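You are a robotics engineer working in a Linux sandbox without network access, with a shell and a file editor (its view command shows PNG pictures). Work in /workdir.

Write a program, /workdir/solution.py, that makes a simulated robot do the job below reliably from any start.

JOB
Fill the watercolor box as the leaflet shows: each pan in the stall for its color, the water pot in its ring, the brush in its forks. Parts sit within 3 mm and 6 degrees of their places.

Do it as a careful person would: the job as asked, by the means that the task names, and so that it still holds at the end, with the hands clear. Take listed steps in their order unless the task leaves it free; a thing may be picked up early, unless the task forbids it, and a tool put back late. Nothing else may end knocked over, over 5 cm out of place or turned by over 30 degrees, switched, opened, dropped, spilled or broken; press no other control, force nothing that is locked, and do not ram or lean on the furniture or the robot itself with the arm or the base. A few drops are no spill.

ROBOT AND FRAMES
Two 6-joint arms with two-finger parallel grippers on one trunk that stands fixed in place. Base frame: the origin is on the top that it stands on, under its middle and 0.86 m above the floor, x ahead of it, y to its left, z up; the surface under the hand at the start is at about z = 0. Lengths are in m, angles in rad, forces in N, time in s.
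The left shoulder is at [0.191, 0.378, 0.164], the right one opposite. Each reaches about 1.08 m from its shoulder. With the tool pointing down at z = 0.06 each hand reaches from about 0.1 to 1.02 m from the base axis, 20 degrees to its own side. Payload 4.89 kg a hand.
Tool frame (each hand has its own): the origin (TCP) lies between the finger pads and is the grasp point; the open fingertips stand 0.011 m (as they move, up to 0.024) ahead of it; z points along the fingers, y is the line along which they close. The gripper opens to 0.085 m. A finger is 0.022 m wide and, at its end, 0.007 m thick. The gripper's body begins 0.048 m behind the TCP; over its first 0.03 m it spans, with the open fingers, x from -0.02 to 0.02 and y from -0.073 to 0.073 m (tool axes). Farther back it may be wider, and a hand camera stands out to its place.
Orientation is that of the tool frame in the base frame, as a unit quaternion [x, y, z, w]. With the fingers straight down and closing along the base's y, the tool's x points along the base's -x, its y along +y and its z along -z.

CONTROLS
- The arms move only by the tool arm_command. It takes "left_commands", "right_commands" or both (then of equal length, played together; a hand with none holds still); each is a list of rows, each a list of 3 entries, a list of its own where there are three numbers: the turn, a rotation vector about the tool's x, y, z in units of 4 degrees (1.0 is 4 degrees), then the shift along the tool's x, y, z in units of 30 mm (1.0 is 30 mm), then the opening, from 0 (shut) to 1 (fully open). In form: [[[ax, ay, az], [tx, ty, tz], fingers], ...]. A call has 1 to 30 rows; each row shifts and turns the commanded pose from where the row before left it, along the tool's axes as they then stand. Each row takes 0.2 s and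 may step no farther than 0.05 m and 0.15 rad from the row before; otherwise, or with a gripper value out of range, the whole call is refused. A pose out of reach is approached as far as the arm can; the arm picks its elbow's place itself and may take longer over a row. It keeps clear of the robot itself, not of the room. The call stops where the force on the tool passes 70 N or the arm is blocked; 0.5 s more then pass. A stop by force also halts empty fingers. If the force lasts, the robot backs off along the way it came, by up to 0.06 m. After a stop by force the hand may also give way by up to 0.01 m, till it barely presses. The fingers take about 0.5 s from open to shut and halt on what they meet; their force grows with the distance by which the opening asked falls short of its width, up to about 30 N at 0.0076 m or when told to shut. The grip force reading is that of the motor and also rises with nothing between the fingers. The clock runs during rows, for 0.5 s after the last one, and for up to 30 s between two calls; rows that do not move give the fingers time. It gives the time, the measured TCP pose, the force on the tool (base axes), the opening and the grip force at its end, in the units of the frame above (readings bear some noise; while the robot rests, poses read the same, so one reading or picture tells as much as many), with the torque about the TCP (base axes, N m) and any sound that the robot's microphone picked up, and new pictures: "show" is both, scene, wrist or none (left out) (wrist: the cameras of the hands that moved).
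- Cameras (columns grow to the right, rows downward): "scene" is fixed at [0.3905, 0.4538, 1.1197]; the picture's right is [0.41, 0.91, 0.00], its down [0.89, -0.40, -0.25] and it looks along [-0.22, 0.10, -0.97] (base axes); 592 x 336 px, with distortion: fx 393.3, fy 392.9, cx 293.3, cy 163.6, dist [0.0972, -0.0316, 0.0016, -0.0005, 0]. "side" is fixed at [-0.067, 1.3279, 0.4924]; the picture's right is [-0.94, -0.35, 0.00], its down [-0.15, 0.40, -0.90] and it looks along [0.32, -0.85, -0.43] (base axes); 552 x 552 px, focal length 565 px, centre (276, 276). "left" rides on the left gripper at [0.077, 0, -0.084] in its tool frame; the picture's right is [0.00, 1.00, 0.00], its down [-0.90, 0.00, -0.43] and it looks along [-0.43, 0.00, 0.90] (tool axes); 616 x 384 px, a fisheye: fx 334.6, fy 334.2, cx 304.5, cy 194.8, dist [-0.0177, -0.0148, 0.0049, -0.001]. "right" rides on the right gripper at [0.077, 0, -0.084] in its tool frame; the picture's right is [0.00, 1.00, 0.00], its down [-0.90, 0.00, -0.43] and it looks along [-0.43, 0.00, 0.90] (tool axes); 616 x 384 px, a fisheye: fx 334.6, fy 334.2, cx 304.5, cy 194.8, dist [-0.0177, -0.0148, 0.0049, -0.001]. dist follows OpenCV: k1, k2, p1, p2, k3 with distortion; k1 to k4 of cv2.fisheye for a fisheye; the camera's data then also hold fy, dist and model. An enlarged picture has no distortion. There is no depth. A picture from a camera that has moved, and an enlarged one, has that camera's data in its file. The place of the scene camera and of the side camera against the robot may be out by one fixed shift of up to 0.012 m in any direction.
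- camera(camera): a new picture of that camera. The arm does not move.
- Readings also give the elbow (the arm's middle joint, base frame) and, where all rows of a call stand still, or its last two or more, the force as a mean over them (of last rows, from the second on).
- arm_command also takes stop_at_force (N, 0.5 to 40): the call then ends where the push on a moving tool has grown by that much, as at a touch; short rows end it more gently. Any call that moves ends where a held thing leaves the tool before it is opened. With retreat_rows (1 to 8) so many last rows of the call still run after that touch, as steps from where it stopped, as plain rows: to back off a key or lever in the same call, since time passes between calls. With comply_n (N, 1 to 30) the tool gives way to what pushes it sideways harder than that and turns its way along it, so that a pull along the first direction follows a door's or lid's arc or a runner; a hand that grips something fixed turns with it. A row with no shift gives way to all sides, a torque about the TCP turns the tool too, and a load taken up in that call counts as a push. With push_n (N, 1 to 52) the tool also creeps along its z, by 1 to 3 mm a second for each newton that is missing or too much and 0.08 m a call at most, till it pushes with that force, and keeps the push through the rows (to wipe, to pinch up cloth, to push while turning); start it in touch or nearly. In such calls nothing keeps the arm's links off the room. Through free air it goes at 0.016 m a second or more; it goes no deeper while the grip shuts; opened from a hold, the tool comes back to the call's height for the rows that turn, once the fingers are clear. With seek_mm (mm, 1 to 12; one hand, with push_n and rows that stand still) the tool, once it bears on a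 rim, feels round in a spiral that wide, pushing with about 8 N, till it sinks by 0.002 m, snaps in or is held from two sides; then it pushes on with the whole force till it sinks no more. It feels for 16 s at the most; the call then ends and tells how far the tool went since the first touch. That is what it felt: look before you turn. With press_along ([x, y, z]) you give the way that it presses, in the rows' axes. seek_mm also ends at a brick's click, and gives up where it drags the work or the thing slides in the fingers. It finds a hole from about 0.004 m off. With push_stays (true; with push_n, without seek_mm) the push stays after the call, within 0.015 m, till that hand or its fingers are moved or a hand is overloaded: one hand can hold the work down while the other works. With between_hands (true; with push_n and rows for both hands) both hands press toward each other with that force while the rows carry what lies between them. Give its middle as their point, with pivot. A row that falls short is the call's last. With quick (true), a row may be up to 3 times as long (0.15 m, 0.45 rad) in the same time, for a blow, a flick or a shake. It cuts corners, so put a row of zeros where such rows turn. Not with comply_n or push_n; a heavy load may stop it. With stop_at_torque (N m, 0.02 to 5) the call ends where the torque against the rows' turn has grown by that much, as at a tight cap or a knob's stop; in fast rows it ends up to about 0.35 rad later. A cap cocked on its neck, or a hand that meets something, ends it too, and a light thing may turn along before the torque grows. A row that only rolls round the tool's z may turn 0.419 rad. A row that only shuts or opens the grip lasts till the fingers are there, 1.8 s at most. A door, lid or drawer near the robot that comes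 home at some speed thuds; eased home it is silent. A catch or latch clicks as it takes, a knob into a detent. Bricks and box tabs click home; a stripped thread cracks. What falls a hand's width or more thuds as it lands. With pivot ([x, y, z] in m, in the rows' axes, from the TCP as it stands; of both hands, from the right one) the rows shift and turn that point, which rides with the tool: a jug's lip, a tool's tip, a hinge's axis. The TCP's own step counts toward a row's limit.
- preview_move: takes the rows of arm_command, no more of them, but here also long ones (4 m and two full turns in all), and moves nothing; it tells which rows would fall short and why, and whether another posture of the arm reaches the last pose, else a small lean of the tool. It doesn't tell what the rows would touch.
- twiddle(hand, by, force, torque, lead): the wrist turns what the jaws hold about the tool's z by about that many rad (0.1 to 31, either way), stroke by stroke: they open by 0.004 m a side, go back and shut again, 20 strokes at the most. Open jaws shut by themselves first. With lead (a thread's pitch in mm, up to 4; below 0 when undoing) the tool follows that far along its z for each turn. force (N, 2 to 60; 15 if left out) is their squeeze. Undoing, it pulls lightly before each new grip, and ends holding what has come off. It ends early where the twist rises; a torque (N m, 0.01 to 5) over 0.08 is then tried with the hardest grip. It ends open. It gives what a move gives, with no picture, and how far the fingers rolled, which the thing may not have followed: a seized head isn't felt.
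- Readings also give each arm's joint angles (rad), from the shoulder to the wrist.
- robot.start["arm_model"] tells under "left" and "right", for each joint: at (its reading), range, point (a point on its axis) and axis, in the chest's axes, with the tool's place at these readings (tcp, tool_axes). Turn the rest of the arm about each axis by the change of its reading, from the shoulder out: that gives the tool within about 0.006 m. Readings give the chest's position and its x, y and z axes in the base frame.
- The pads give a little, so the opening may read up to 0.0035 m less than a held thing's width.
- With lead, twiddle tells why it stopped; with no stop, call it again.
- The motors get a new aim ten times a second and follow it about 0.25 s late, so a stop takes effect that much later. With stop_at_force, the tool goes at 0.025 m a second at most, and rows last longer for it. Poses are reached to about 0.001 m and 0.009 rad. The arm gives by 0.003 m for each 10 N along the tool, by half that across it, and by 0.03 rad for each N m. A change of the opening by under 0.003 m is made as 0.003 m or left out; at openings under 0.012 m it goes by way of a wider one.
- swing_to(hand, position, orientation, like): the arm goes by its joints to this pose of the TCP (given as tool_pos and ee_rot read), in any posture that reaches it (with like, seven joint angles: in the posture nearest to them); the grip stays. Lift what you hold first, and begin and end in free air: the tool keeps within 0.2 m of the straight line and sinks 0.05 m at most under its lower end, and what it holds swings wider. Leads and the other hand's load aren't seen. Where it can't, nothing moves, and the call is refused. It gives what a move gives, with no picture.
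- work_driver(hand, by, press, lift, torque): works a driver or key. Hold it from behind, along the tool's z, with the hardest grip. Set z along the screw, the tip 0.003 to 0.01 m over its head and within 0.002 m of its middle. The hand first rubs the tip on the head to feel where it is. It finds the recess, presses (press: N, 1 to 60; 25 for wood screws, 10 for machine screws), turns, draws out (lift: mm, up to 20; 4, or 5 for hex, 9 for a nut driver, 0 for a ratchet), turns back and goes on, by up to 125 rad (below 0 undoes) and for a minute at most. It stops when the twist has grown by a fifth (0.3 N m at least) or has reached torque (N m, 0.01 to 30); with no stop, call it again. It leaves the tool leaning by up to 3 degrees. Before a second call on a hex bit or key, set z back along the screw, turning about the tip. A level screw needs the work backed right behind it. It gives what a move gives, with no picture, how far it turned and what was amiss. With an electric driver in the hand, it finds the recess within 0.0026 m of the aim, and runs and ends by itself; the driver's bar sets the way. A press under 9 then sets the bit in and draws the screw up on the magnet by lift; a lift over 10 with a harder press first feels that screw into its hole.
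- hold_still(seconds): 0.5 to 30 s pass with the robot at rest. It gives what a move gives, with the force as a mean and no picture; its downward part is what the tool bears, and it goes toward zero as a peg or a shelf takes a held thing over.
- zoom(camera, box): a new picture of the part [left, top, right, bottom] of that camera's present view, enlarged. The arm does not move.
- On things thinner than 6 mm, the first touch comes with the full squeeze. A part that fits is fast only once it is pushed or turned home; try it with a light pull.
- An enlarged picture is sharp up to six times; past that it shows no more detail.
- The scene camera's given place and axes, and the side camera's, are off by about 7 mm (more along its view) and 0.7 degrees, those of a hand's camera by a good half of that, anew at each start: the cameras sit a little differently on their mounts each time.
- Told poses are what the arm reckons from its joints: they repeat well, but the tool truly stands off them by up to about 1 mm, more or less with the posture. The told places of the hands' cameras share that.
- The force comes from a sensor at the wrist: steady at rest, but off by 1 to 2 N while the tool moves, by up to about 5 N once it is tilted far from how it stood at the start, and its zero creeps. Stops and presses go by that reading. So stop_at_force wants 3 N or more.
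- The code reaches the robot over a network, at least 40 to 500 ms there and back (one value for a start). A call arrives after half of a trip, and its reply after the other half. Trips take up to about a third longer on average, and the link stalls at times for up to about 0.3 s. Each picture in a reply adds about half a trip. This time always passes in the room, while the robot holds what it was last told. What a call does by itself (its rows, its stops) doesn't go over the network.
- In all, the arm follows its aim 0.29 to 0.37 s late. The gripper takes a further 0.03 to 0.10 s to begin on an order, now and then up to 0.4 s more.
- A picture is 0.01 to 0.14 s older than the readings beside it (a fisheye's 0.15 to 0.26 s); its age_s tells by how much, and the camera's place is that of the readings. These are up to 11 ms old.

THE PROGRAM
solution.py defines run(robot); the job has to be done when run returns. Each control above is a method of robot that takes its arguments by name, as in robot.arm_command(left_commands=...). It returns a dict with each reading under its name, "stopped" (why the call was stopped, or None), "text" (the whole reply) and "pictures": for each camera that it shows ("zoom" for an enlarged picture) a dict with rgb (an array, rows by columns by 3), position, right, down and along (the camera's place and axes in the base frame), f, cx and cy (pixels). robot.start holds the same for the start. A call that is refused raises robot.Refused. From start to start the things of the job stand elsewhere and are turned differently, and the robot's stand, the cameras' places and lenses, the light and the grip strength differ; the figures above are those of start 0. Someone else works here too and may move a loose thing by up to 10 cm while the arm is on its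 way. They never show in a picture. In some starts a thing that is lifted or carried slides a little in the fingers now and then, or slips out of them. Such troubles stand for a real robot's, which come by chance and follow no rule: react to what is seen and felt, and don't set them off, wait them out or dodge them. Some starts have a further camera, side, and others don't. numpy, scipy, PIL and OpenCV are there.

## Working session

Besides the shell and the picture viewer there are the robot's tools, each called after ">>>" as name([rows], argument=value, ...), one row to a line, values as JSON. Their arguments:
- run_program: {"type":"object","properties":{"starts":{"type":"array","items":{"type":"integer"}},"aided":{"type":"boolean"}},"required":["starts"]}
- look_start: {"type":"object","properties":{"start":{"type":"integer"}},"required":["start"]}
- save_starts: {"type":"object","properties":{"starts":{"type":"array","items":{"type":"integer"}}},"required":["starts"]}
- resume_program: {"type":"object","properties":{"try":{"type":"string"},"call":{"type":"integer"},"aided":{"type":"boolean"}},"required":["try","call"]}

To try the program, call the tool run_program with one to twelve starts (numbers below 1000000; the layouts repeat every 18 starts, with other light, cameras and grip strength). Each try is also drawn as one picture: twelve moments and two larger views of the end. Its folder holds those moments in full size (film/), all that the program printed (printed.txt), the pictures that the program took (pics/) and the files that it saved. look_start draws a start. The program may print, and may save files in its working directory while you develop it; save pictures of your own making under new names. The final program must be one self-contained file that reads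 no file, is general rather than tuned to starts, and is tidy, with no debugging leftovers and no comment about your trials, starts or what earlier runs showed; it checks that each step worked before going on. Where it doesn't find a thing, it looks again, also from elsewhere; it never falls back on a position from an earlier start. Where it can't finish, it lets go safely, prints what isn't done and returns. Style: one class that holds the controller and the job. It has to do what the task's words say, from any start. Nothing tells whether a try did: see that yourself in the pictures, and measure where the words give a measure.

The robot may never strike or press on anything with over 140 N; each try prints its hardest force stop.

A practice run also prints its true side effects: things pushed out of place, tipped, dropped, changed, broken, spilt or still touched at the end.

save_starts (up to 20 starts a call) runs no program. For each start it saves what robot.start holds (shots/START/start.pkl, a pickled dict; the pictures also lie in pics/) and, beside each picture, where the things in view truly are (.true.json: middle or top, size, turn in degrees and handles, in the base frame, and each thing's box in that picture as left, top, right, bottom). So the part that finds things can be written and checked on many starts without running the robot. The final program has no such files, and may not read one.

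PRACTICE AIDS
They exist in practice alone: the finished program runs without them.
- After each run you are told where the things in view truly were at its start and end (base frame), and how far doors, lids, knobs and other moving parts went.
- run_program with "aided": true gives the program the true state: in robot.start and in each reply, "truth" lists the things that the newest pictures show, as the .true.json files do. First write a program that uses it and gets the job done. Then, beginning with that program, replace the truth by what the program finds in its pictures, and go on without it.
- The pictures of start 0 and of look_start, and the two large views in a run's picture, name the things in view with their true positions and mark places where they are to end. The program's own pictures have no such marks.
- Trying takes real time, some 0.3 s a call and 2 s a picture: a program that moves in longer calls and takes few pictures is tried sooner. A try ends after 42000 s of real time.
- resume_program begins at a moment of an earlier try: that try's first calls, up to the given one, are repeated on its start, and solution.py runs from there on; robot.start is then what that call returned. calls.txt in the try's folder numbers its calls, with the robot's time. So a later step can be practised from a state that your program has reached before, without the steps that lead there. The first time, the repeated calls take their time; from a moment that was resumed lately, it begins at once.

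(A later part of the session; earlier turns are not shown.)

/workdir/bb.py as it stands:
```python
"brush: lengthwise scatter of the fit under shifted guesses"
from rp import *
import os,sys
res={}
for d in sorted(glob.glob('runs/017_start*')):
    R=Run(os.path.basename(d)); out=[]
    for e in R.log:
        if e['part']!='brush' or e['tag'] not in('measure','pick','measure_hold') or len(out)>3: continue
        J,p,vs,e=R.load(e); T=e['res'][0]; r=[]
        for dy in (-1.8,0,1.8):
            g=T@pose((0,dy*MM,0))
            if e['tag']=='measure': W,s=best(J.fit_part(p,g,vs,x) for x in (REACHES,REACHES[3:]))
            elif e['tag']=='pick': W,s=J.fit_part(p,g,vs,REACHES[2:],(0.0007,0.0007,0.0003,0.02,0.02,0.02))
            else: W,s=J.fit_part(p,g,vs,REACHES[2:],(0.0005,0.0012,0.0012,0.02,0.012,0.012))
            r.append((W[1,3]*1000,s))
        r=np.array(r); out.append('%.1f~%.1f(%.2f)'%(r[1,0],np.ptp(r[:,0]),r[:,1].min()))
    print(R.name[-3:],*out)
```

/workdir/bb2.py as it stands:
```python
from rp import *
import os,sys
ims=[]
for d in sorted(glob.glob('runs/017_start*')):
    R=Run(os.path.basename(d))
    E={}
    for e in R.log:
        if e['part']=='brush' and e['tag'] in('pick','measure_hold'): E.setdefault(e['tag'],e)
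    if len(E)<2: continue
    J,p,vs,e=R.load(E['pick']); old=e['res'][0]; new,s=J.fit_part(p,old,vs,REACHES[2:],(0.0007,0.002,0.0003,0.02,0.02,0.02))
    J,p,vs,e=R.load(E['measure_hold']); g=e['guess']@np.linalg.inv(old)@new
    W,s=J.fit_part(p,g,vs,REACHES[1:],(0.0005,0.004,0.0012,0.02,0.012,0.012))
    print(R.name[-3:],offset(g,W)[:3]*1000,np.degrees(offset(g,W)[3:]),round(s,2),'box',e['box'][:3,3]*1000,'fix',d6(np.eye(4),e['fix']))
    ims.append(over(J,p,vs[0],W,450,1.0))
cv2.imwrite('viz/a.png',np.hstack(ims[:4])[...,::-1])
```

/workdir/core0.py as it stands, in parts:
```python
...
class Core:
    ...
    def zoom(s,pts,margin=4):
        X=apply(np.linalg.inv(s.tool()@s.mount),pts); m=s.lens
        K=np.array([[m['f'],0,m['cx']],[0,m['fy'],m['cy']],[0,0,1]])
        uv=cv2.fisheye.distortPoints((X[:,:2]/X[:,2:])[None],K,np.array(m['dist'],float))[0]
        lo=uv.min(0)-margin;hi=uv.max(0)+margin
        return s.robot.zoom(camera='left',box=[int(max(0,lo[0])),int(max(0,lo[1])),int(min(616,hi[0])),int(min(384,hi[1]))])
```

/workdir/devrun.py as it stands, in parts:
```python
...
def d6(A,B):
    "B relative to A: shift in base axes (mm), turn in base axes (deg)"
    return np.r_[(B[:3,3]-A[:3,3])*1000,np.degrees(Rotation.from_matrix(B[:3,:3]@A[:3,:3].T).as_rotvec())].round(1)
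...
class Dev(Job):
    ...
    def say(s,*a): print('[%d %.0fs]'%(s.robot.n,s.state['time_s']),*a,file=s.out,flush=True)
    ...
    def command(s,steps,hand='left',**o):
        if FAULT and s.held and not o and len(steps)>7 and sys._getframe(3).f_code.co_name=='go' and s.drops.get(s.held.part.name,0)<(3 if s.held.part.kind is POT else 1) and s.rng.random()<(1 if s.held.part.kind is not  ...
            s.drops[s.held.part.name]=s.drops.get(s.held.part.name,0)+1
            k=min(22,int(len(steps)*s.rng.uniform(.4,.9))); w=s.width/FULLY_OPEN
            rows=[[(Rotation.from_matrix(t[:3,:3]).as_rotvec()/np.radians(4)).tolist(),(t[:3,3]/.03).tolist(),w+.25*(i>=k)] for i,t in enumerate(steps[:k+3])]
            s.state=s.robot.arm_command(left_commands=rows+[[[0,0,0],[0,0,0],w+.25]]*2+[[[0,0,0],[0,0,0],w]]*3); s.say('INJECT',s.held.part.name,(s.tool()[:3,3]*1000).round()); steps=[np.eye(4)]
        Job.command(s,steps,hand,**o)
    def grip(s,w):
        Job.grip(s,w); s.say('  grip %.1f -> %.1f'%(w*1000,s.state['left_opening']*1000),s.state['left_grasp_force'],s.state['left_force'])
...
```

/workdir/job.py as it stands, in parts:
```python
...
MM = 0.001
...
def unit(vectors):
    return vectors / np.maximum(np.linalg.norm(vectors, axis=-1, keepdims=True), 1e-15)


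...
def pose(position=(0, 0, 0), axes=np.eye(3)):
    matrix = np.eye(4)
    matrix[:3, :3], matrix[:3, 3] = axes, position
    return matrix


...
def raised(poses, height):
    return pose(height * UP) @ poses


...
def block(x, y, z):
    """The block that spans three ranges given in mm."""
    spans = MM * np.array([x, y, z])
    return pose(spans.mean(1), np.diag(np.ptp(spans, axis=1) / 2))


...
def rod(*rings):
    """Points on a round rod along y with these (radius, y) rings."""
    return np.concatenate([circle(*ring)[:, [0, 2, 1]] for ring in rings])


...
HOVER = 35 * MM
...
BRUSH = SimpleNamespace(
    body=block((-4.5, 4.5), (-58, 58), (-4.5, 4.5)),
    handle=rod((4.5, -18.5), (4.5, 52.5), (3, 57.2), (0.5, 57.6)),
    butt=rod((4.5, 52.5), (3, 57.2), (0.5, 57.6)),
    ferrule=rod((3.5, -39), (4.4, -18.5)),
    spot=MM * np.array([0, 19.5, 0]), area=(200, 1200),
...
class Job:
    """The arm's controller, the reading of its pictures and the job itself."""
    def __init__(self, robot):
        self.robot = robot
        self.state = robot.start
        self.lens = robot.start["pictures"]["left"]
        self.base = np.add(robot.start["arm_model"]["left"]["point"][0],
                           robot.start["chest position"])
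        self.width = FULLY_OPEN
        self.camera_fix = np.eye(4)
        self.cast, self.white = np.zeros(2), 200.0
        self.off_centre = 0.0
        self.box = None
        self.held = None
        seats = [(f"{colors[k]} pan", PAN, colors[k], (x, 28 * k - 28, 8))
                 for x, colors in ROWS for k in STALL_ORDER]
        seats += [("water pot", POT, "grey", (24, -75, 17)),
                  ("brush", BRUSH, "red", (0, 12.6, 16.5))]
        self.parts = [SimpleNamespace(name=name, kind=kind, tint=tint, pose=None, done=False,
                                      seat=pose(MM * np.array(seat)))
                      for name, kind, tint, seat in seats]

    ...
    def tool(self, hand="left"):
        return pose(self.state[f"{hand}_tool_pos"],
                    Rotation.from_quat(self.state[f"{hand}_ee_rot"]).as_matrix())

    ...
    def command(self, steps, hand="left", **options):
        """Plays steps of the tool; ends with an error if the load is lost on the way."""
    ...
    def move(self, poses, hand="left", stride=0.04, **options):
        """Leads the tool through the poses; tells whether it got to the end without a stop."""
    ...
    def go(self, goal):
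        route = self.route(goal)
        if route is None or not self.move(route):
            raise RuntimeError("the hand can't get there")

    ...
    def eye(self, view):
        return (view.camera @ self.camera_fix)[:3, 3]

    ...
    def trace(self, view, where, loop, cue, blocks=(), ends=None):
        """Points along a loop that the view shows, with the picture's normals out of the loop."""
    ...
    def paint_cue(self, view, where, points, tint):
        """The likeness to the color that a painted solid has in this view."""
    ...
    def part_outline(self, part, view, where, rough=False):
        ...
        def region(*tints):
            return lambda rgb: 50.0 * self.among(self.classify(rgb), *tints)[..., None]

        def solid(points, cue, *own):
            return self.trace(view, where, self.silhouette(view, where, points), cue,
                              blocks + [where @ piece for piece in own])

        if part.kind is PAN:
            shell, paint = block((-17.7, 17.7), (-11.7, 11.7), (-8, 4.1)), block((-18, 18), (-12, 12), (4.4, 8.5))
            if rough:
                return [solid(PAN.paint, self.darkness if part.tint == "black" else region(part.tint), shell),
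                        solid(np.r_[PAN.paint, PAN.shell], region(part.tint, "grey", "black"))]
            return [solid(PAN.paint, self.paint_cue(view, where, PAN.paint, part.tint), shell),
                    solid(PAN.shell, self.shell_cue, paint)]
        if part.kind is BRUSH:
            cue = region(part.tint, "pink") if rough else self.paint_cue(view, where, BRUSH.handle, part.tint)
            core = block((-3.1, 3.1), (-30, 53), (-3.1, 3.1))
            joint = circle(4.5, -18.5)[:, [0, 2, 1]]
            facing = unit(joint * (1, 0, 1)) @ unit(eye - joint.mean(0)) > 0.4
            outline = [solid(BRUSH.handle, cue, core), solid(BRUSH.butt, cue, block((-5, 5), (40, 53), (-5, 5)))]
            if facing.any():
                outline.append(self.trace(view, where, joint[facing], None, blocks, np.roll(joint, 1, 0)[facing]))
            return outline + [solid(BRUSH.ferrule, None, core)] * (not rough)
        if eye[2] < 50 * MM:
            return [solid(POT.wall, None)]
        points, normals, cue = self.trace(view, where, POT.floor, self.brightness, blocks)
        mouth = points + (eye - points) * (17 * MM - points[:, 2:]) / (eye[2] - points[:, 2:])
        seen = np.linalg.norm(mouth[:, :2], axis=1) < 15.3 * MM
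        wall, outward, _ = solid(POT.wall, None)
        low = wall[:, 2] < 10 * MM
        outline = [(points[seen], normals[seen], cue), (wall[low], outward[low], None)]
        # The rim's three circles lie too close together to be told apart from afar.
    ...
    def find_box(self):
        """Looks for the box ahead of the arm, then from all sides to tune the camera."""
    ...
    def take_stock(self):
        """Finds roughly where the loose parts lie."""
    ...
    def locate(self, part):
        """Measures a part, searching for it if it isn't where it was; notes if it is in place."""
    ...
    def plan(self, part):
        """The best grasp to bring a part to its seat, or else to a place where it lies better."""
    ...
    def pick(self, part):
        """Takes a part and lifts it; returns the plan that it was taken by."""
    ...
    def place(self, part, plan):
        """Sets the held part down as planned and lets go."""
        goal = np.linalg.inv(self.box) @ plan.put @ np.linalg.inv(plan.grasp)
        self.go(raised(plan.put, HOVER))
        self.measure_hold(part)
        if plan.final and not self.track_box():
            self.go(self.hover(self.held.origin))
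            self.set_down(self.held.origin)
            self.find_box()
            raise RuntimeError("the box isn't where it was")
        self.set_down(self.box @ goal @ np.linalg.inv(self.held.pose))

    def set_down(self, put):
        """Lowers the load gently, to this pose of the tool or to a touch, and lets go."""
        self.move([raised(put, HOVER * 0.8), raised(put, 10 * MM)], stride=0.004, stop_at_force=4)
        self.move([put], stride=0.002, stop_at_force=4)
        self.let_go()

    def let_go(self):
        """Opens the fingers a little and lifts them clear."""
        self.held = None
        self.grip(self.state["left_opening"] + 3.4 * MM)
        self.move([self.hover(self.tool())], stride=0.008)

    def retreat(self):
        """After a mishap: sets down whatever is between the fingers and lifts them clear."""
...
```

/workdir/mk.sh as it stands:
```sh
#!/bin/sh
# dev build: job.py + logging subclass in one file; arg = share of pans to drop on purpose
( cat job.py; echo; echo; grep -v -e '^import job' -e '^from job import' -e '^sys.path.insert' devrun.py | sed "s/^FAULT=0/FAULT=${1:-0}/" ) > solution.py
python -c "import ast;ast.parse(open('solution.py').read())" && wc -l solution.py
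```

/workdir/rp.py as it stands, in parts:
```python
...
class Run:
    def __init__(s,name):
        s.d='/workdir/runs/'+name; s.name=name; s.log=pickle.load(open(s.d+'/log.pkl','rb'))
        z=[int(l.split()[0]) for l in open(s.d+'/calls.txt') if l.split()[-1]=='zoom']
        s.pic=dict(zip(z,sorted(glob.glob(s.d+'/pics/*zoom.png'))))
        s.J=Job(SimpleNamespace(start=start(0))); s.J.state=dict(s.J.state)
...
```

View /workdir/viz/a.png

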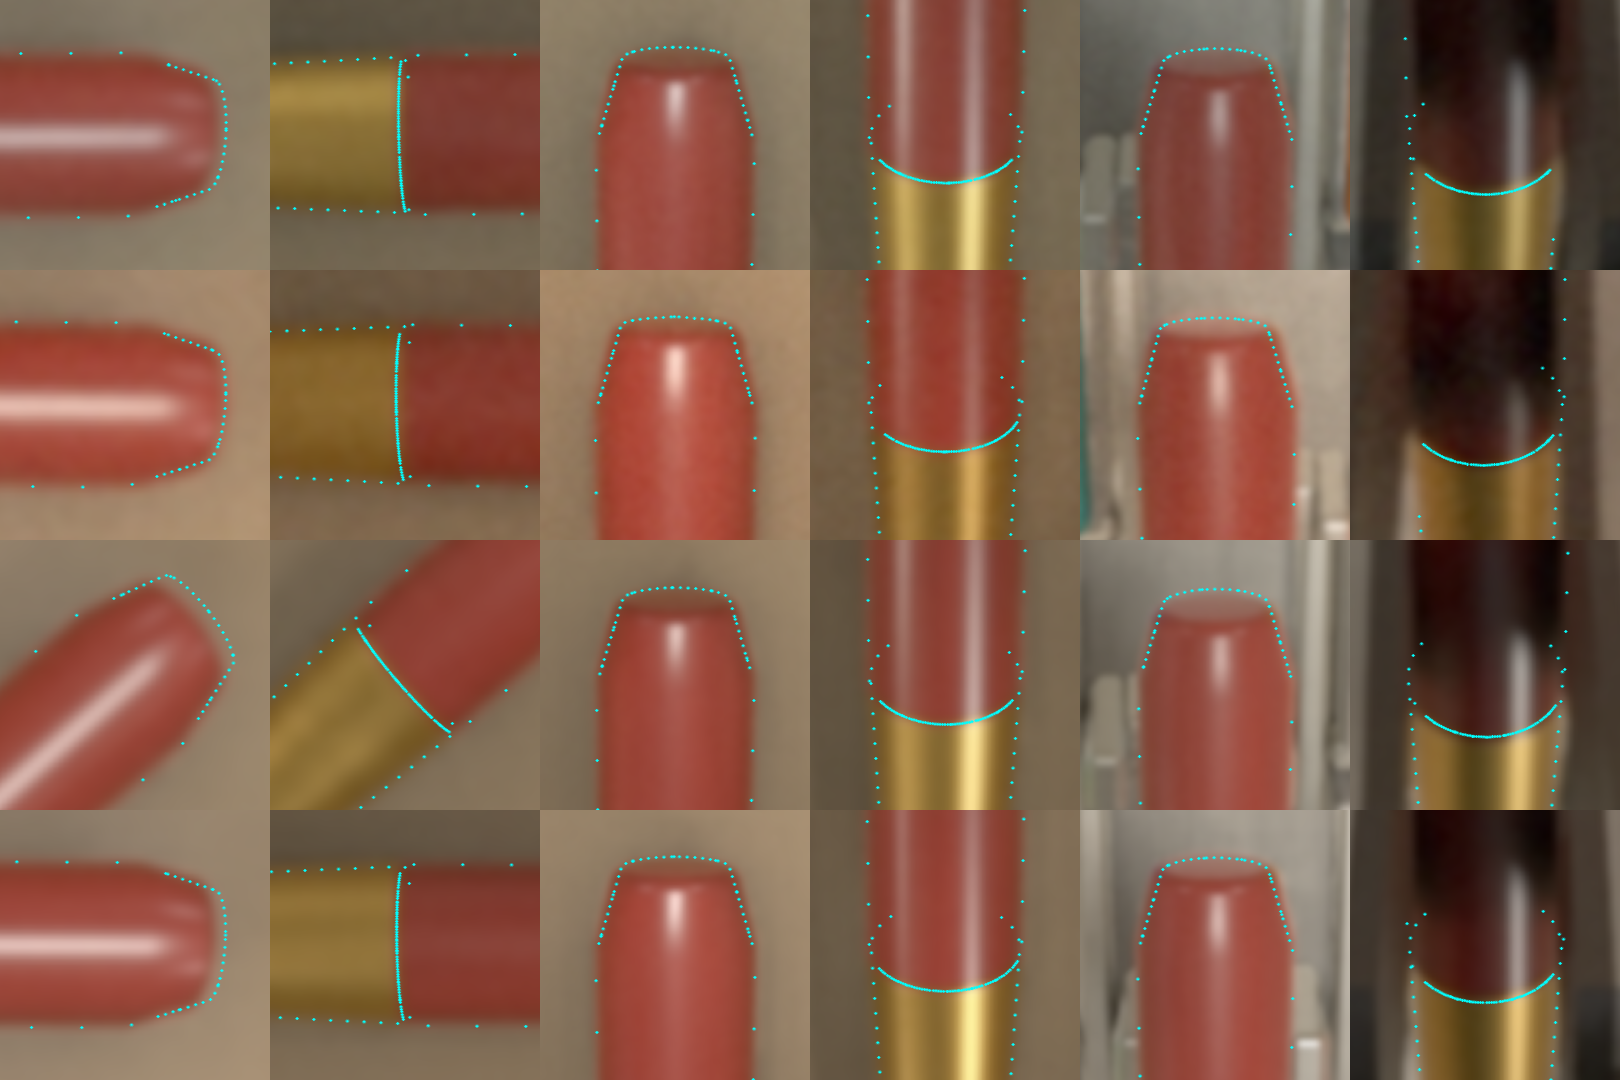

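```bash
cd /workdir && export OMP_NUM_THREADS=1 OPENBLAS_NUM_THREADS=1; python - <<'E'
s=open('job.py').read()
old=s[s.index("        if part.kind is BRUSH:\n            cue ="):s.index("        if eye[2] < 50 * MM:")]
new='''        if part.kind is BRUSH:
            core = block((-3.1, 3.1), (-30, 53), (-3.1, 3.1))
            facing = unit(BRUSH.joint * (1, 0, 1)) @ unit(eye * (1, 0, 1)) > 0.5
            joint = self.trace(view, where, BRUSH.joint[facing], None, blocks, np.roll(BRUSH.joint, 1, 0)[facing])
            if rough:
                return [solid(BRUSH.handle, region(part.tint, "pink"), core), joint]
            return [solid(BRUSH.handle, self.paint_cue(view, where, BRUSH.handle, part.tint), core),
                    solid(BRUSH.ferrule, None, core), joint]
'''
s=s.replace(old,new)
s=s.replace("    butt=rod((4.5, 52.5), (3, 57.2), (0.5, 57.6)),\n","    joint=rod((4.5, -18.5)),\n")
s=s.replace("(0, 12.6, 16.5)","(0, 13.4, 16.5)")
open('job.py','w').write(s)
E
python bb.py; python bb2.py | cut -c1-60
```

```text
200 309.4~0.0(0.90) 308.7~0.3(0.85) 531.8~1.6(0.88) 532.9~0.0(0.91)
201 308.8~0.0(0.92) 308.3~0.4(0.89) 530.3~1.4(0.87) 532.9~0.0(0.91)
202 308.3~0.0(0.94) 307.4~0.5(0.87) 532.7~1.8(0.87) 531.6~0.0(0.88)
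203 307.9~0.0(0.95) 307.5~0.5(0.91) 531.7~1.3(0.90) 532.3~0.0(0.90)
204 308.3~0.0(0.88) 307.7~0.3(0.85) 531.2~1.0(0.89) 531.2~0.0(0.89)
205 309.8~0.0(0.91) 309.2~0.5(0.90) 532.8~1.5(0.87) 533.6~0.0(0.95)
206 308.5~0.0(0.93) 307.5~0.5(0.81) 531.8~2.0(0.77) 532.8~0.0(0.81)
207 309.6~0.0(0.97) 308.9~0.3(0.87) 533.3~1.7(0.90) 533.4~0.0(0.92)
208 310.3~0.0(0.91) 309.7~0.6(0.89) 533.6~1.2(0.87) 532.0~0.0(0.94)
209
210 308.7~0.0(0.90) 308.2~0.5(0.87) 530.8~1.5(0.87) 532.4~0.0(0.95)
211 308.6~0.0(0.94) 308.3~0.5(0.90) 531.3~1.1(0.88) 533.2~0.0(0.89)
200 [ 1.42  0.   -0.25] [ 0.34 -0.01 -0.44] 0.77 box [232.55
201 [ 1.63 -0.04 -0.14] [-0.39  0.02 -0.28] 0.85 box [232.43
202 [-1.13  0.18  0.35] [ 0.48 -0.01 -0.11] 0.87 box [229.17
203 [ 0.62 -0.04 -0.29] [-0.43 -0.   -0.23] 0.96 box [232.  
204 [-0.81 -0.33 -0.04] [-0.28  0.03  0.07] 0.93 box [230.53
205 [-1.6  -0.42 -0.32] [-0.33  0.02  0.04] 0.86 box [229.34
206 [ 1.38 -0.44  0.04] [ 0.09  0.   -0.79] 0.73 box [232.5 
207 [-1.18 -0.16 -0.98] [-0.43  0.02  0.04] 0.92 box [230.41
208 [-0.18  0.11 -0.1 ] [ 0.12 -0.   -0.07] 0.89 box [230.18
210 [-0.03 -0.38 -0.2 ] [-0.49 -0.01 -0.36] 0.88 box [231.92
211 [ 1.07 -0.26  0.27] [-0.39 -0.01 -0.09] 0.92 box [231.09
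```

```bash
cd /workdir && python - <<'E'
s=open('job.py').read()
s=s.replace('''        self.set_down(self.box @ goal @ np.linalg.inv(self.held.pose))

    def set_down(self, put):
        """Lowers the load gently, to this pose of the tool or to a touch, and lets go."""
        self.move([raised(put, HOVER * 0.8), raised(put, 10 * MM)], stride=0.004, stop_at_force=4)
        self.move([put], stride=0.002, stop_at_force=4)
        self.let_go()
''','''        self.set_down(self.box @ goal @ np.linalg.inv(self.held.pose), plan.final)

    def set_down(self, put, into_seat=False):
        """Lowers the load gently, to this pose of the tool or to a touch, and lets go."""
        self.move([raised(put, HOVER * 0.8), raised(put, 10 * MM)], stride=0.004, stop_at_force=4)
        self.move([put], stride=0.002, stop_at_force=4)
        if into_seat and 2 * MM < (self.tool() - put)[2, 3] < 10 * MM:
            self.command([np.eye(4)] * 3, push_n=6, seek_mm=4, press_along=(-self.tool()[2, :3]).tolist())
        self.let_go()
''')
open('job.py','w').write(s)
s=open('devrun.py').read()
s=s.replace("        Job.command(s,steps,hand,**o)\n","        T=s.tool(); Job.command(s,steps,hand,**o)\n        if 'seek_mm' in o: s.say('  SEEK',d6(T,s.tool()),s.state['left_force'],s.state['stopped'],[l for l in s.state['text'].split('\\n') if ': [' not in l and not l.startswith(('time_s','left_op','left_gr','right_op','right_gr'))])\n")
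open('devrun.py','w').write(s)
E
cat > t_seek.py <<'E'

def work(s):
    idle = s.tool("right")
    s.move([raised(idle, 0.06), pose(s.base * (1, -1, 1) + (0.32, 0.12, 0.18), idle[:3, :3])], "right")
    s.find_box(); s.take_stock(); p=s.parts[10]
    mh=Dev.measure_hold
    for k,r in enumerate((1.0,1.5,2.0,1.0,2.5,1.5)):
        a=s.rng.uniform(0,6.3)
        def bad(s,part):
            mh(s,part); s.held.pose=pose((r*MM*np.cos(a),r*MM*np.sin(a),0))@s.held.pose; s.say('ERR',r,round(a,1))
        Dev.measure_hold=bad
        try:
            s.locate(p); p.done=False; s.place(p,s.pick(p))
        except RuntimeError: s.retreat()
    s.locate(p)
Dev.work=work
E
./mk.sh; cat t_seek.py >> solution.py
```

```text
1207 solution.py
```

>>> run_program(starts=[0,3,9,11])

```text
start 0: the program ran to its end; ended at 350 s after 134 calls; force stops 0; side effects: none; picture: runs/018_start0/film.png
truly, at the start (base frame, m): paint pan middle [0.253, 0.667, 0.016], turned 130.0 degrees; paint pan middle [0.352, 0.668, 0.016], turned 97.0 degrees; paint pan middle [0.269, 0.22, 0.016], turned -75.0 degrees; paint pan middle [0.144, 0.762, 0.008], turned -3.0 degrees; paint pan middle [0.328, 0.8, 0.016], turned 77.0 degrees; paint pan middle [0.233, 0.312, 0.016], turned 23.0 degrees; paint pan middle [0.223, 0.803, 0.016], turned 164.0 degrees; paint pan middle [0.177, 0.222, 0.016], turned -161.0 degrees; paint pan middle [0.148, 0.834, 0.013], turned -101.0 degrees; paint pan middle [0.291, 0.346, 0.016], turned -149.0 degrees; water pot middle [0.266, 0.73, 0.025], turned 52.0 degrees; pocket brush middle [0.356, 0.308, 0.013], turned -90.0 degrees; airbrush colour cup middle [0.38, 0.91, 0.016], turned 90.0 degrees; glass mulling slab middle [0.52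, -0.05, 0.005], turned -90.0 degrees; airbrush colour cup middle [0.38, 0.97, 0.016], turned 90.0 degrees; ink bottle middle [0.767, 0.063, 0.321], turned -89.0 degrees
truly, at the end (base frame, m): paint pan middle [0.253, 0.667, 0.016], turned 130.0 degrees; paint pan middle [0.352, 0.668, 0.016], turned 97.0 degrees; paint pan middle [0.269, 0.22, 0.016], turned -75.0 degrees; paint pan middle [0.144, 0.762, 0.008], turned -3.0 degrees; paint pan middle [0.328, 0.8, 0.016], turned 77.0 degrees; paint pan middle [0.233, 0.312, 0.016], turned 23.0 degrees; paint pan middle [0.223, 0.803, 0.016], turned 164.0 degrees; paint pan middle [0.177, 0.222, 0.016], turned -161.0 degrees; paint pan middle [0.147, 0.834, 0.013], turned -101.0 degrees; paint pan middle [0.291, 0.346, 0.016], turned -149.0 degrees; water pot middle [0.255, 0.444, 0.029], turned 17.0 degrees; pocket brush middle [0.356, 0.308, 0.013], turned -90.0 degrees; watercolor box middle [0.28, 0.52, 0.02], turned -90.0 degrees; watercolor parts board middle [0.28, 0.52, 0.006], turned -90.0 degrees; rinsing jar middle [0.49, 0.23, 0.05], turned 90.0 degrees; paint rag middle [0.256, 0.092, 0.001], its own corners [[0.336, 0.02, 0.001], [0.328, 0.168, 0.003], [0.181, 0.162, 0.003], [0.189, 0.015, 0.002]], 100% lying open
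truly, parts that move: ultrasonic run key slides from 0 (shut) to 4 (open) mm: -0 at the start, -0 to -0 on the way, -0 at the end; brush spinner crank turns from 0 (shut) to 360 (open) degrees: 0 at the start, 0 to 0 on the way, 0 at the end
Not in place: purple pan, orange pan, pink pan, red pan, yellow pan, black pan, teal pan, brown pan, green pan, blue pan, brush.
END ['purple pan', 'orange pan', 'pink pan', 'red pan', 'yellow pan', 'black pan', 'teal pan', 'brown pan', 'green pan', 'blue pan', 'brush'] 821s real, 158s cpu

start 3: the program ran to its end; ended at 366 s after 134 calls; force stops 0; side effects: none; picture: runs/018_start3/film.png
truly, at the start (base frame, m): paint pan middle [0.412, 0.238, 0.013], turned -140.0 degrees; paint pan middle [0.24, 0.847, 0.012], turned 63.0 degrees; paint pan middle [0.336, 0.203, 0.014], turned -163.0 degrees; paint pan middle [0.334, 0.73, 0.016], turned -12.0 degrees; paint pan middle [0.413, 0.715, 0.008], turned -178.0 degrees; paint pan middle [0.146, 0.22, 0.013], turned 65.0 degrees; paint pan middle [0.415, 0.84, 0.008], turned 58.0 degrees; paint pan middle [0.309, 0.272, 0.016], turned -94.0 degrees; paint pan middle [0.301, 0.668, 0.016], turned -96.0 degrees; paint pan middle [0.228, 0.202, 0.014], turned -40.0 degrees; water pot middle [0.212, 0.672, 0.025], turned -118.0 degrees; pocket brush middle [0.356, 0.308, 0.013], turned -90.0 degrees; yellow t-shirt middle [0.242, 0.97, 0.032], its own corners (two of the hem, then the upper outer ends) [[0.186, 0.932, 0.001], [0.226, 0.953, 0.001], [0.322, 0.922, 0.005], [0.203, 1.061, 0.001]], the middle of its top edge [0.318, 1.017, 0.009], 23% lying open; ink bottle middle [0.762, 0.113, 0.321], turned -71.0 degrees; rinsing jar middle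 [0.49, 0.23, 0.05], turned 90.0 degrees; airbrush colour cup middle [0.38, 0.91, 0.016], turned 90.0 degrees
truly, at the end (base frame, m): paint pan middle [0.412, 0.238, 0.013], turned -140.0 degrees; paint pan middle [0.24, 0.847, 0.012], turned 63.0 degrees; paint pan middle [0.336, 0.203, 0.014], turned -164.0 degrees; paint pan middle [0.334, 0.73, 0.016], turned -11.0 degrees; paint pan middle [0.413, 0.715, 0.008], turned -178.0 degrees; paint pan middle [0.146, 0.22, 0.013], turned 65.0 degrees; paint pan middle [0.415, 0.84, 0.008], turned 58.0 degrees; paint pan middle [0.309, 0.272, 0.016], turned -94.0 degrees; paint pan middle [0.301, 0.668, 0.016], turned -96.0 degrees; paint pan middle [0.228, 0.201, 0.014], turned -40.0 degrees; water pot middle [0.255, 0.445, 0.029], turned 101.0 degrees; pocket brush middle [0.356, 0.308, 0.013], turned -90.0 degrees; watercolor box middle [0.28, 0.52, 0.02], turned -90.0 degrees; watercolor parts board middle [0.28, 0.52, 0.006], turned -90.0 degrees; rinsing jar middle [0.49, 0.23, 0.05], turned 90.0 degrees; paint rag middle [0.256, 0.092, 0.001], its own corners [[0.336, 0.02, 0.001], [0.328, 0.168, 0.003], [0.181, 0.162, 0.003], [0.189, 0.015, 0.002]], 100% lying open
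truly, parts that move: brush spinner crank turns from 0 (shut) to 360 (open) degrees: 0 at the start, 0 to 0 on the way, 0 at the end; ultrasonic run key slides from 0 (shut) to 4 (open) mm: -0 at the start, -0 to -0 on the way, -0 at the end
Not in place: purple pan, orange pan, pink pan, red pan, yellow pan, black pan, teal pan, brown pan, green pan, blue pan, water pot, brush.
END ['purple pan', 'orange pan', 'pink pan', 'red pan', 'yellow pan', 'black pan', 'teal pan', 'brown pan', 'green pan', 'blue pan', 'water pot', 'brush'] 862s real, 204s cpu

start 9: the program ran to its end; ended at 353 s after 135 calls; force stops 0; side effects: none; picture: runs/018_start9/film.png
truly, at the start (base frame, m): paint pan middle [0.405, 0.377, 0.015], turned 121.0 degrees; paint pan middle [0.279, 0.782, 0.016], turned -89.0 degrees; paint pan middle [0.143, 0.227, 0.008], turned -167.0 degrees; paint pan middle [0.302, 0.669, 0.016], turned -129.0 degrees; paint pan middle [0.197, 0.729, 0.016], turned 26.0 degrees; paint pan middle [0.258, 0.271, 0.016], turned 22.0 degrees; paint pan middle [0.13, 0.722, 0.008], turned -54.0 degrees; paint pan middle [0.344, 0.199, 0.013], turned -146.0 degrees; paint pan middle [0.264, 0.841, 0.013], turned 33.0 degrees; paint pan middle [0.184, 0.323, 0.016], turned -37.0 degrees; water pot middle [0.388, 0.775, 0.025], turned -137.0 degrees; pocket brush middle [0.356, 0.308, 0.013], turned -90.0 degrees; glass mulling slab middle [0.52, -0.05, 0.005], turned -90.0 degrees; airbrush colour cup middle [0.38, 0.91, 0.016], turned 90.0 degrees; glass muller middle [0.33, -0.05, 0.05], turned 90.0 degrees; airbrush colour cup middle [0.38, 0.97, 0.016], turned 90.0 degrees
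truly, at the end (base frame, m): paint pan middle [0.406, 0.377, 0.015], turned 121.0 degrees; paint pan middle [0.279, 0.782, 0.016], turned -89.0 degrees; paint pan middle [0.143, 0.227, 0.008], turned -167.0 degrees; paint pan middle [0.302, 0.669, 0.016], turned -129.0 degrees; paint pan middle [0.197, 0.729, 0.016], turned 26.0 degrees; paint pan middle [0.258, 0.271, 0.016], turned 22.0 degrees; paint pan middle [0.13, 0.722, 0.008], turned -54.0 degrees; paint pan middle [0.344, 0.198, 0.013], turned -146.0 degrees; paint pan middle [0.264, 0.841, 0.013], turned 33.0 degrees; paint pan middle [0.184, 0.323, 0.016], turned -37.0 degrees; water pot middle [0.255, 0.443, 0.029], turned 106.0 degrees; pocket brush middle [0.356, 0.308, 0.013], turned -90.0 degrees; watercolor box middle [0.279, 0.519, 0.02], turned -90.0 degrees; watercolor parts board middle [0.28, 0.52, 0.006], turned -90.0 degrees; watercolor leaflet middle [0.574, 0.58, 0.133], turned -98.0 degrees; rinsing jar middle [0.49, 0.23, 0.05], turned 90.0 degrees
truly, parts that move: ultrasonic run key slides from 0 (shut) to 4 (open) mm: -0 at the start, -0 to -0 on the way, -0 at the end; brush spinner crank turns from 0 (shut) to 360 (open) degrees: 0 at the start, 0 to 0 on the way, 0 at the end
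Not in place: purple pan, orange pan, pink pan, red pan, yellow pan, black pan, teal pan, brown pan, green pan, blue pan, brush.
END ['purple pan', 'orange pan', 'pink pan', 'red pan', 'yellow pan', 'black pan', 'teal pan', 'brown pan', 'green pan', 'blue pan', 'brush'] 838s real, 136s cpu

start 11: the program ran to its end; ended at 665 s after 187 calls; force stops 0; side effects: none; picture: runs/018_start11/film.png
truly, at the start (base frame, m): paint pan middle [0.41, 0.311, 0.013], turned -130.0 degrees; paint pan middle [0.18, 0.677, 0.016], turned -89.0 degrees; paint pan middle [0.259, 0.222, 0.016], turned 24.0 degrees; paint pan middle [0.269, 0.767, 0.016], turned -133.0 degrees; paint pan middle [0.186, 0.787, 0.016], turned 76.0 degrees; paint pan middle [0.3, 0.288, 0.016], turned 111.0 degrees; paint pan middle [0.334, 0.796, 0.016], turned 73.0 degrees; paint pan middle [0.154, 0.222, 0.014], turned 27.0 degrees; paint pan middle [0.313, 0.677, 0.016], turned -32.0 degrees; paint pan middle [0.26, 0.37, 0.016], turned 131.0 degrees; water pot middle [0.388, 0.705, 0.025], turned 25.0 degrees; pocket brush middle [0.356, 0.308, 0.013], turned -90.0 degrees; airbrush colour cup middle [0.38, 0.91, 0.016], turned 90.0 degrees; airbrush colour cup middle [0.38, 0.97, 0.016], turned 90.0 degrees; ultrasonic run key middle [0.471, 0.858, 0.03], slid to -0.0 (shut 0.0, open 0.004); yellow t-shirt middle [0.242, 0.97, 0.032], its own corners (two of the hem, then the upper outer ends) [[0.186, 0.932, 0.001], [0.226, 0.953, 0.001], [0.322, 0.922, 0.005], [0.203, 1.061, 0.001]], the middle of its top edge [0.318, 1.017, 0.009], 23% lying open
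truly, at the end (base frame, m): paint pan middle [0.41, 0.311, 0.013], turned -130.0 degrees; paint pan middle [0.18, 0.677, 0.016], turned -89.0 degrees; paint pan middle [0.259, 0.222, 0.016], turned 24.0 degrees; paint pan middle [0.269, 0.767, 0.016], turned -133.0 degrees; paint pan middle [0.186, 0.787, 0.016], turned 76.0 degrees; paint pan middle [0.3, 0.288, 0.016], turned 111.0 degrees; paint pan middle [0.334, 0.796, 0.016], turned 73.0 degrees; paint pan middle [0.147, 0.22, 0.012], turned 13.0 degrees; paint pan middle [0.313, 0.677, 0.016], turned -32.0 degrees; paint pan middle [0.26, 0.37, 0.016], turned 130.0 degrees; water pot middle [0.255, 0.444, 0.029], turned -76.0 degrees; pocket brush middle [0.356, 0.308, 0.013], turned -90.0 degrees; watercolor box middle [0.28, 0.519, 0.02], turned -90.0 degrees; watercolor parts board middle [0.28, 0.52, 0.006], turned -90.0 degrees; rinsing jar middle [0.49, 0.23, 0.05], turned 90.0 degrees; paint rag middle [0.256, 0.092, 0.001], its own corners [[0.336, 0.02, 0.001], [0.328, 0.168, 0.003], [0.181, 0.162, 0.003], [0.189, 0.015, 0.002]], 100% lying open
truly, parts that move: ultrasonic run key slides from 0 (shut) to 4 (open) mm: -0 at the start, -0 to -0 on the way, -0 at the end; brush spinner crank turns from 0 (shut) to 360 (open) degrees: 0 at the start, 0 to 0 on the way, 0 at the end
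Not in place: purple pan, orange pan, pink pan, red pan, yellow pan, black pan, teal pan, brown pan, green pan, blue pan, brush.
END ['purple pan', 'orange pan', 'pink pan', 'red pan', 'yellow pan', 'black pan', 'teal pan', 'brown pan', 'green pan', 'blue pan', 'brush'] 1567s real, 400s cpu
```

```bash
cd /workdir; for s in 0 3 9 11; do echo "== $s"; grep -h "ERR\|SEEK\|SEATED\|MISHAP\|MEASURE" runs/018_start$s/dev.txt | sed 's/MEASURE water pot \[[0-9, ]*\]/M/; s/water pot//' | cut -c1-330 | awk '/SEEK/{n++; if(n>1) $0=substr($0,1,90)} {print}' | head -30; done
```

```text
== 0
[29 121s]   M 0.89 [266.8 729.3  25.5] up 1.00
[37 147s] ERR 1.0 0.4
[46 161s]   M 0.96 [256.  444.2  29.9] up 1.00
[46 161s] SEATED  [ 0.4 -0.3  0.7] up [0.19 0.33] yaw -35.9
[54 179s] ERR 1.5 0.3
[63 193s]   M 0.93 [257.1 444.   29.8] up 1.00
[63 193s] SEATED  [ 1.  -0.2  0.6] up [0.27 0.19] yaw -22.0
[71 212s] ERR 2.0 2.3
[75 224s]   SEEK [-0.1  1.2 -8.1  0.4 -0.2 -0.3] [-0.9, -0.9, 1.8] stopped in row 3 (left hand): it sank and bears again, or is held from two sides; the commanded pose is now the measured one ['stopped in row 3 (left hand): it sank and bears again, or is held from two sides; the commanded pose is now the measured one']
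[81 232s]   M 0.96 [256.3 443.4  30.2] up 1.00
[81 232s] SEATED  [-0.3 -0.9  0.9] up [0.77 0.1 ] yaw -15.4
[89 250s] ERR 1.0 3.9
[93 266s]   SEEK [ 1.7  1.3 -3.9  0.2  0.7  2. ] [-1.9, -0.5, 1.4] stopped in row 3 (left 
[99 274s]   M 0.96 [257.4 444.9  29.9] up 1.00
[99 274s] SEATED  [1.2 1.1 0.6] up [0.26 0.38] yaw -13.0
[107 292s] ERR 2.5 1.1
[111 303s]   SEEK [-1.3  1.4 -8.2  0.   0.4  0.1] [-1.5, -0.4, 2.3] stopped in row 3 (left
[117 312s]   M 0.94 [256.8 444.   29.7] up 1.00
[117 312s] SEATED  [ 0.2 -0.8  0.5] up [0.25 0.23] yaw -16.0
[125 331s] ERR 1.5 4.0
[134 349s]   M 0.95 [255.3 443.5  30.1] up 1.00
[134 349s] SEATED  [-1.2 -0.4  0.9] up [ 1.26 -0.  ] yaw -16.9
== 3
[30 121s]   M 0.87 [211.5 671.4  25.8] up 1.00
[38 148s] ERR 1.0 3.2
[47 163s]   M 0.93 [253.5 444.8  30.1] up 1.00
[47 163s] SEATED  [-0.9 -0.   0.9] up [-0.14  1.07] yaw -29.9
[55 180s] ERR 1.5 4.3
[64 196s]   M 0.94 [253.4 444.8  29.6] up 1.00
[64 196s] SEATED  [-0.8  0.3  0.4] up [ 0.24 -0.09] yaw -22.0
[72 216s] ERR 2.0 5.0
[76 225s]   SEEK [-1.3 -1.6 -8.   0.2  0.5  0.5] [-0.4, 1.4, 0.7] stopped in row 3 (left hand): it sank and bears again, or is held from two sides; the commanded pose is now the measured one ['stopped in row 3 (left hand): it sank and bears again, or is held from two sides; the commanded pose is now the measured one']
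[82 234s]   M 0.95 [254.4 444.7  29.5] up 1.00
[82 234s] SEATED  [0.4 0.4 0.3] up [ 0.06 -0.36] yaw -27.0
[90 253s] ERR 1.0 0.6
[99 267s]   M 0.80 [254.9 445.6  31.3] up 0.99
[99 267s] NOT-SEATED  [0.9 1.2 2.1] up [-1.28  7.26] yaw -27.1
[107 310s] ERR 2.5 3.7
[111 322s]   SEEK [-0.2 -1.7 -8.2 -0.1  0.2  0. ] [0.9, 1.9, 0.7] stopped in row 3 (left h
[117 330s]   M 0.87 [253.9 445.5  29.4] up 1.00
[117 330s] SEATED  [-1.1  0.5  0.2] up [ 1.22 -0.89] yaw -11.7
[125 351s] ERR 1.5 0.4
[134 366s]   M 0.76 [253.5 445.5  31.5] up 0.99
[134 366s] NOT-SEATED  [-0.8  0.7  2.3] up [-5.2   3.21] yaw -18.9
== 9
[29 119s]   M 0.84 [387.  775.   25.4] up 1.00
[37 150s] ERR 1.0 1.5
[41 162s]   SEEK [-2.  -0.3 -5.5 -0.   0.2  0.1] [0.9, 0.3, 2.1] stopped in row 3 (left hand): it sank and bears again, or is held from two sides; the commanded pose is now the measured one ['stopped in row 3 (left hand): it sank and bears again, or is held from two sides; the commanded pose is now the measured one']
[47 170s]   M 0.96 [253.1 444.2  29.9] up 1.00
[47 170s] SEATED  [-1.1 -0.7  0.6] up [ 0.44 -0.4 ] yaw 40.5
[55 187s] ERR 1.5 5.2
[59 203s]   SEEK [-0.8 -0.8 -4.9 -0.2 -0.2  1.8] [0.3, 0.2, 3.0] stopped in row 3 (left ha
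[65 211s]   M 0.94 [253.6 445.   30. ] up 1.00
[65 211s] SEATED  [-0.1  0.6  0.7] up [0.62 0.11] yaw 37.8
[73 228s] ERR 2.0 5.6
[77 242s]   SEEK [ 2.  -2.  -4.6  0.2  0.7  1.7] [0.3, 1.9, 1.6] stopped in row 3 (left ha
[83 249s]   M 0.95 [255.6 443.8  29.4] up 1.00
[83 249s] SEATED  [ 1.5 -0.8  0.1] up [ 0.17 -0.17] yaw 43.0
[91 267s] ERR 1.0 5.7
[100 281s]   M 0.96 [255.5 445.5  30.1] up 1.00
[100 281s] SEATED  [0.3 0.8 0.9] up [ 0.72 -0.23] yaw 39.0
[108 298s] ERR 2.5 3.8
[112 313s]   SEEK [ 2.3  0.7 -6.6 -0.3 -0.1  2.9] [0.7, 0.1, 1.9] stopped in row 3 (left h
[118 321s]   M 0.95 [253.5 444.2  30.1] up 1.00
[118 321s] SEATED  [-1.8 -0.6  0.8] up [ 0.68 -0.09] yaw 41.2
[126 339s] ERR 1.5 1.6
[135 353s]   M 0.92 [254.  443.7  30.1] up 1.00
[135 353s] SEATED  [ 0.1 -0.4  0.8] up [0.88 0.63] yaw 38.3
== 11
[29 116s]   M 0.91 [386.9 704.7  25.6] up 1.00
[37 145s] ERR 1.0 0.6
[46 159s]   M 0.93 [254.5 444.7  30.3] up 1.00
[46 159s] SEATED  [0.4 0.3 1.3] up [0.85 0.35] yaw 22.6
[54 176s] ERR 1.5 0.6
[58 191s]   SEEK [-1.9  0.9 -5.6 -0.8  0.  -0.4] [-0.7, -0.1, 0.2] stopped in row 3 (left hand): it sank and bears again, or is held from two sides; the commanded pose is now the measured one ['stopped in row 3 (left hand): it sank and bears again, or is held from two sides; the commanded pose is now the measured one']
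[64 199s]   M 0.84 [252.3 445.5  29.7] up 1.00
[64 199s] SEATED  [-2.   1.   0.6] up [-2.76  2.49] yaw 32.5
[72 218s] ERR 2.0 3.6
[76 231s]   SEEK [ 5.1  0.4 -6.2  0.1  0.7  2.1] [-0.2, 0.4, -0.7] stopped in row 3 (left 
[82 238s]   M 0.89 [253.9 443.7  30.7] up 1.00
[82 238s] SEATED  [ 0.3 -1.3  1.7] up [ 1.34 -0.02] yaw 30.8
[90 258s] ERR 1.0 2.0
[94 272s]   SEEK [-2.2  1.1 -4.7 -0.2  0.1 -0.3] [0.0, -0.2, -1.3] stopped in row 3 (left 
[100 282s]   M 0.68 [253.7 446.6  32.3] up 0.99
[108 355s]   M 0.26 [238.5 174.3  30.9] up 0.84
[124 427s]   M 0.40 [272.9 522.6  40. ] up -0.30
[136 464s]   M 0.36 [269.7 390.1  35.9] up -0.03
[144 514s]   M 0.51 [514.5 680.   30.9] up 0.85
[152 586s]   M 0.85 [253.9 444.7  30.2] up 1.00
[152 586s] SEATED  [0.1 0.9 1.2] up [-0.28 -1.22] yaw 49.1
[160 610s] ERR 2.5 4.4
[164 622s]   SEEK [ 1.6 -1.5 -8.1 -0.4  0.1  0.1] [-0.7, 0.3, 0.1] stopped in row 3 (left 
[170 632s]   M 0.95 [252.4 444.2  29.7] up 1.00
[170 632s] SEATED  [-1.3  0.1  0.7] up [ 0.44 -0.68] yaw 51.5
[178 651s] ERR 1.5 0.2
[187 665s]   M 0.88 [254.2 443.1  30.3] up 1.00
[187 665s] SEATED  [ 1.3 -0.5  1.2] up [-0.83 -0.56] yaw 51.0
```

```bash
cd /workdir && export OMP_NUM_THREADS=1 OPENBLAS_NUM_THREADS=1
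for s in 128 133 134 140 143 122; do echo -n "$s: "; grep -h INJECT runs/016_start$s/dev.txt | sed 's/ [0-9]*s\] INJECT//; s/ pan//; s/\. */ /g; s/ *\]//' | tr '\n' ' '; echo; done; ls runs/016_start133 | head; cat > pv.py <<'E'
"pv.py H run/n,n,n ... -> viz/a.png"
from rp import *
import sys,os
H=int(sys.argv[1]); ims=[]
for a in sys.argv[2:]:
    s,ns=a.split('/'); d=glob.glob('runs/%s*_start%s'%(tuple(s.split(':')) if ':' in s else ('',s)))[-1]
    z=[int(l.split()[0]) for l in open(d+'/calls.txt') if l.split()[-1]=='zoom']; pic=dict(zip(z,sorted(glob.glob(d+'/pics/*zoom.png'))))
    for n in ns.split(','):
        n=min(k for k in z if k>=int(n)); im=cv2.imread(pic[n]); im=cv2.resize(im,(int(im.shape[1]*H/im.shape[0]),H),interpolation=cv2.INTER_AREA); cv2.putText(im,'%s/%d'%(s,n),(4,16),0,.55,(0,255,255),2); ims.append(im)
rows=[[]]
for im in ims:
    if sum(i.shape[1] for i in rows[-1])+im.shape[1]>1800: rows.append([])
    rows[-1].append(im)
W=max(sum(i.shape[1] for i in r) for r in rows)
cv2.imwrite('viz/a.png',np.vstack([np.pad(np.hstack(r),((0,0),(0,W-sum(i.shape[1] for i in r)),(0,0))) for r in rows]))
E
```

```text
128: [74 orange [268 593 80 [326 pink [265 545 78 [378 red [270 534 81 [524 teal [199 588 81 [889 green [285 438 75 [925 blue [259 585 77 [960 water pot [289 464 87 [998 water pot [264 451 86 [1127 brush [229 524 89 [1836 brown [263 588 85 
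133: [37 purple [299 571 97 [265 orange [303 607 98 [316 pink [276 570 97 [359 red [262 554 78 [410 yellow [290 526 77 [461 black [226 477 79 [612 water pot [265 452 84 [869 brush [233 529 89 
134: [37 purple [348 581 97 [269 orange [274 597 93 [370 red [276 517 79 [405 yellow [262 614 76 [448 black [205 493 79 [516 teal [249 623 79 [622 water pot [266 452 86 [795 water pot [289 377 79 [809 water pot [264 437 86 [899 brush [267 536 86 
140: [36 purple [309 597 77 [92 pink [297 636 73 [135 red [260 550 78 [210 yellow [261 609 79 [253 black [270 470 94 [466 teal [235 612 79 
143: [36 purple [305 585 78 [116 pink [292 575 78 [175 red [292 447 77 [218 yellow [403 526 75 [274 black [314 718 69 [330 brown [201 526 77 [410 blue [210 604 79 [445 water pot [324 516 84 [520 water pot [332 722 70 [730 brush [231 530 91 [1141 water pot [361 513 79 
122: [36 purple [279 511 78 [283 orange [269 596 80 [318 pink [312 600 73 
calls.txt
dev.txt
film
film.png
log.pkl
pics
printed.txt
solution.py
```

```bash
cd /workdir && export OMP_NUM_THREADS=1 OPENBLAS_NUM_THREADS=1; python pv.py 330 133/614,620,622,871,877 134/624,630,901,907 143/447,453,522,732,738,1143 128/962,1000,1129,1135
```

```text
(no output)
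```

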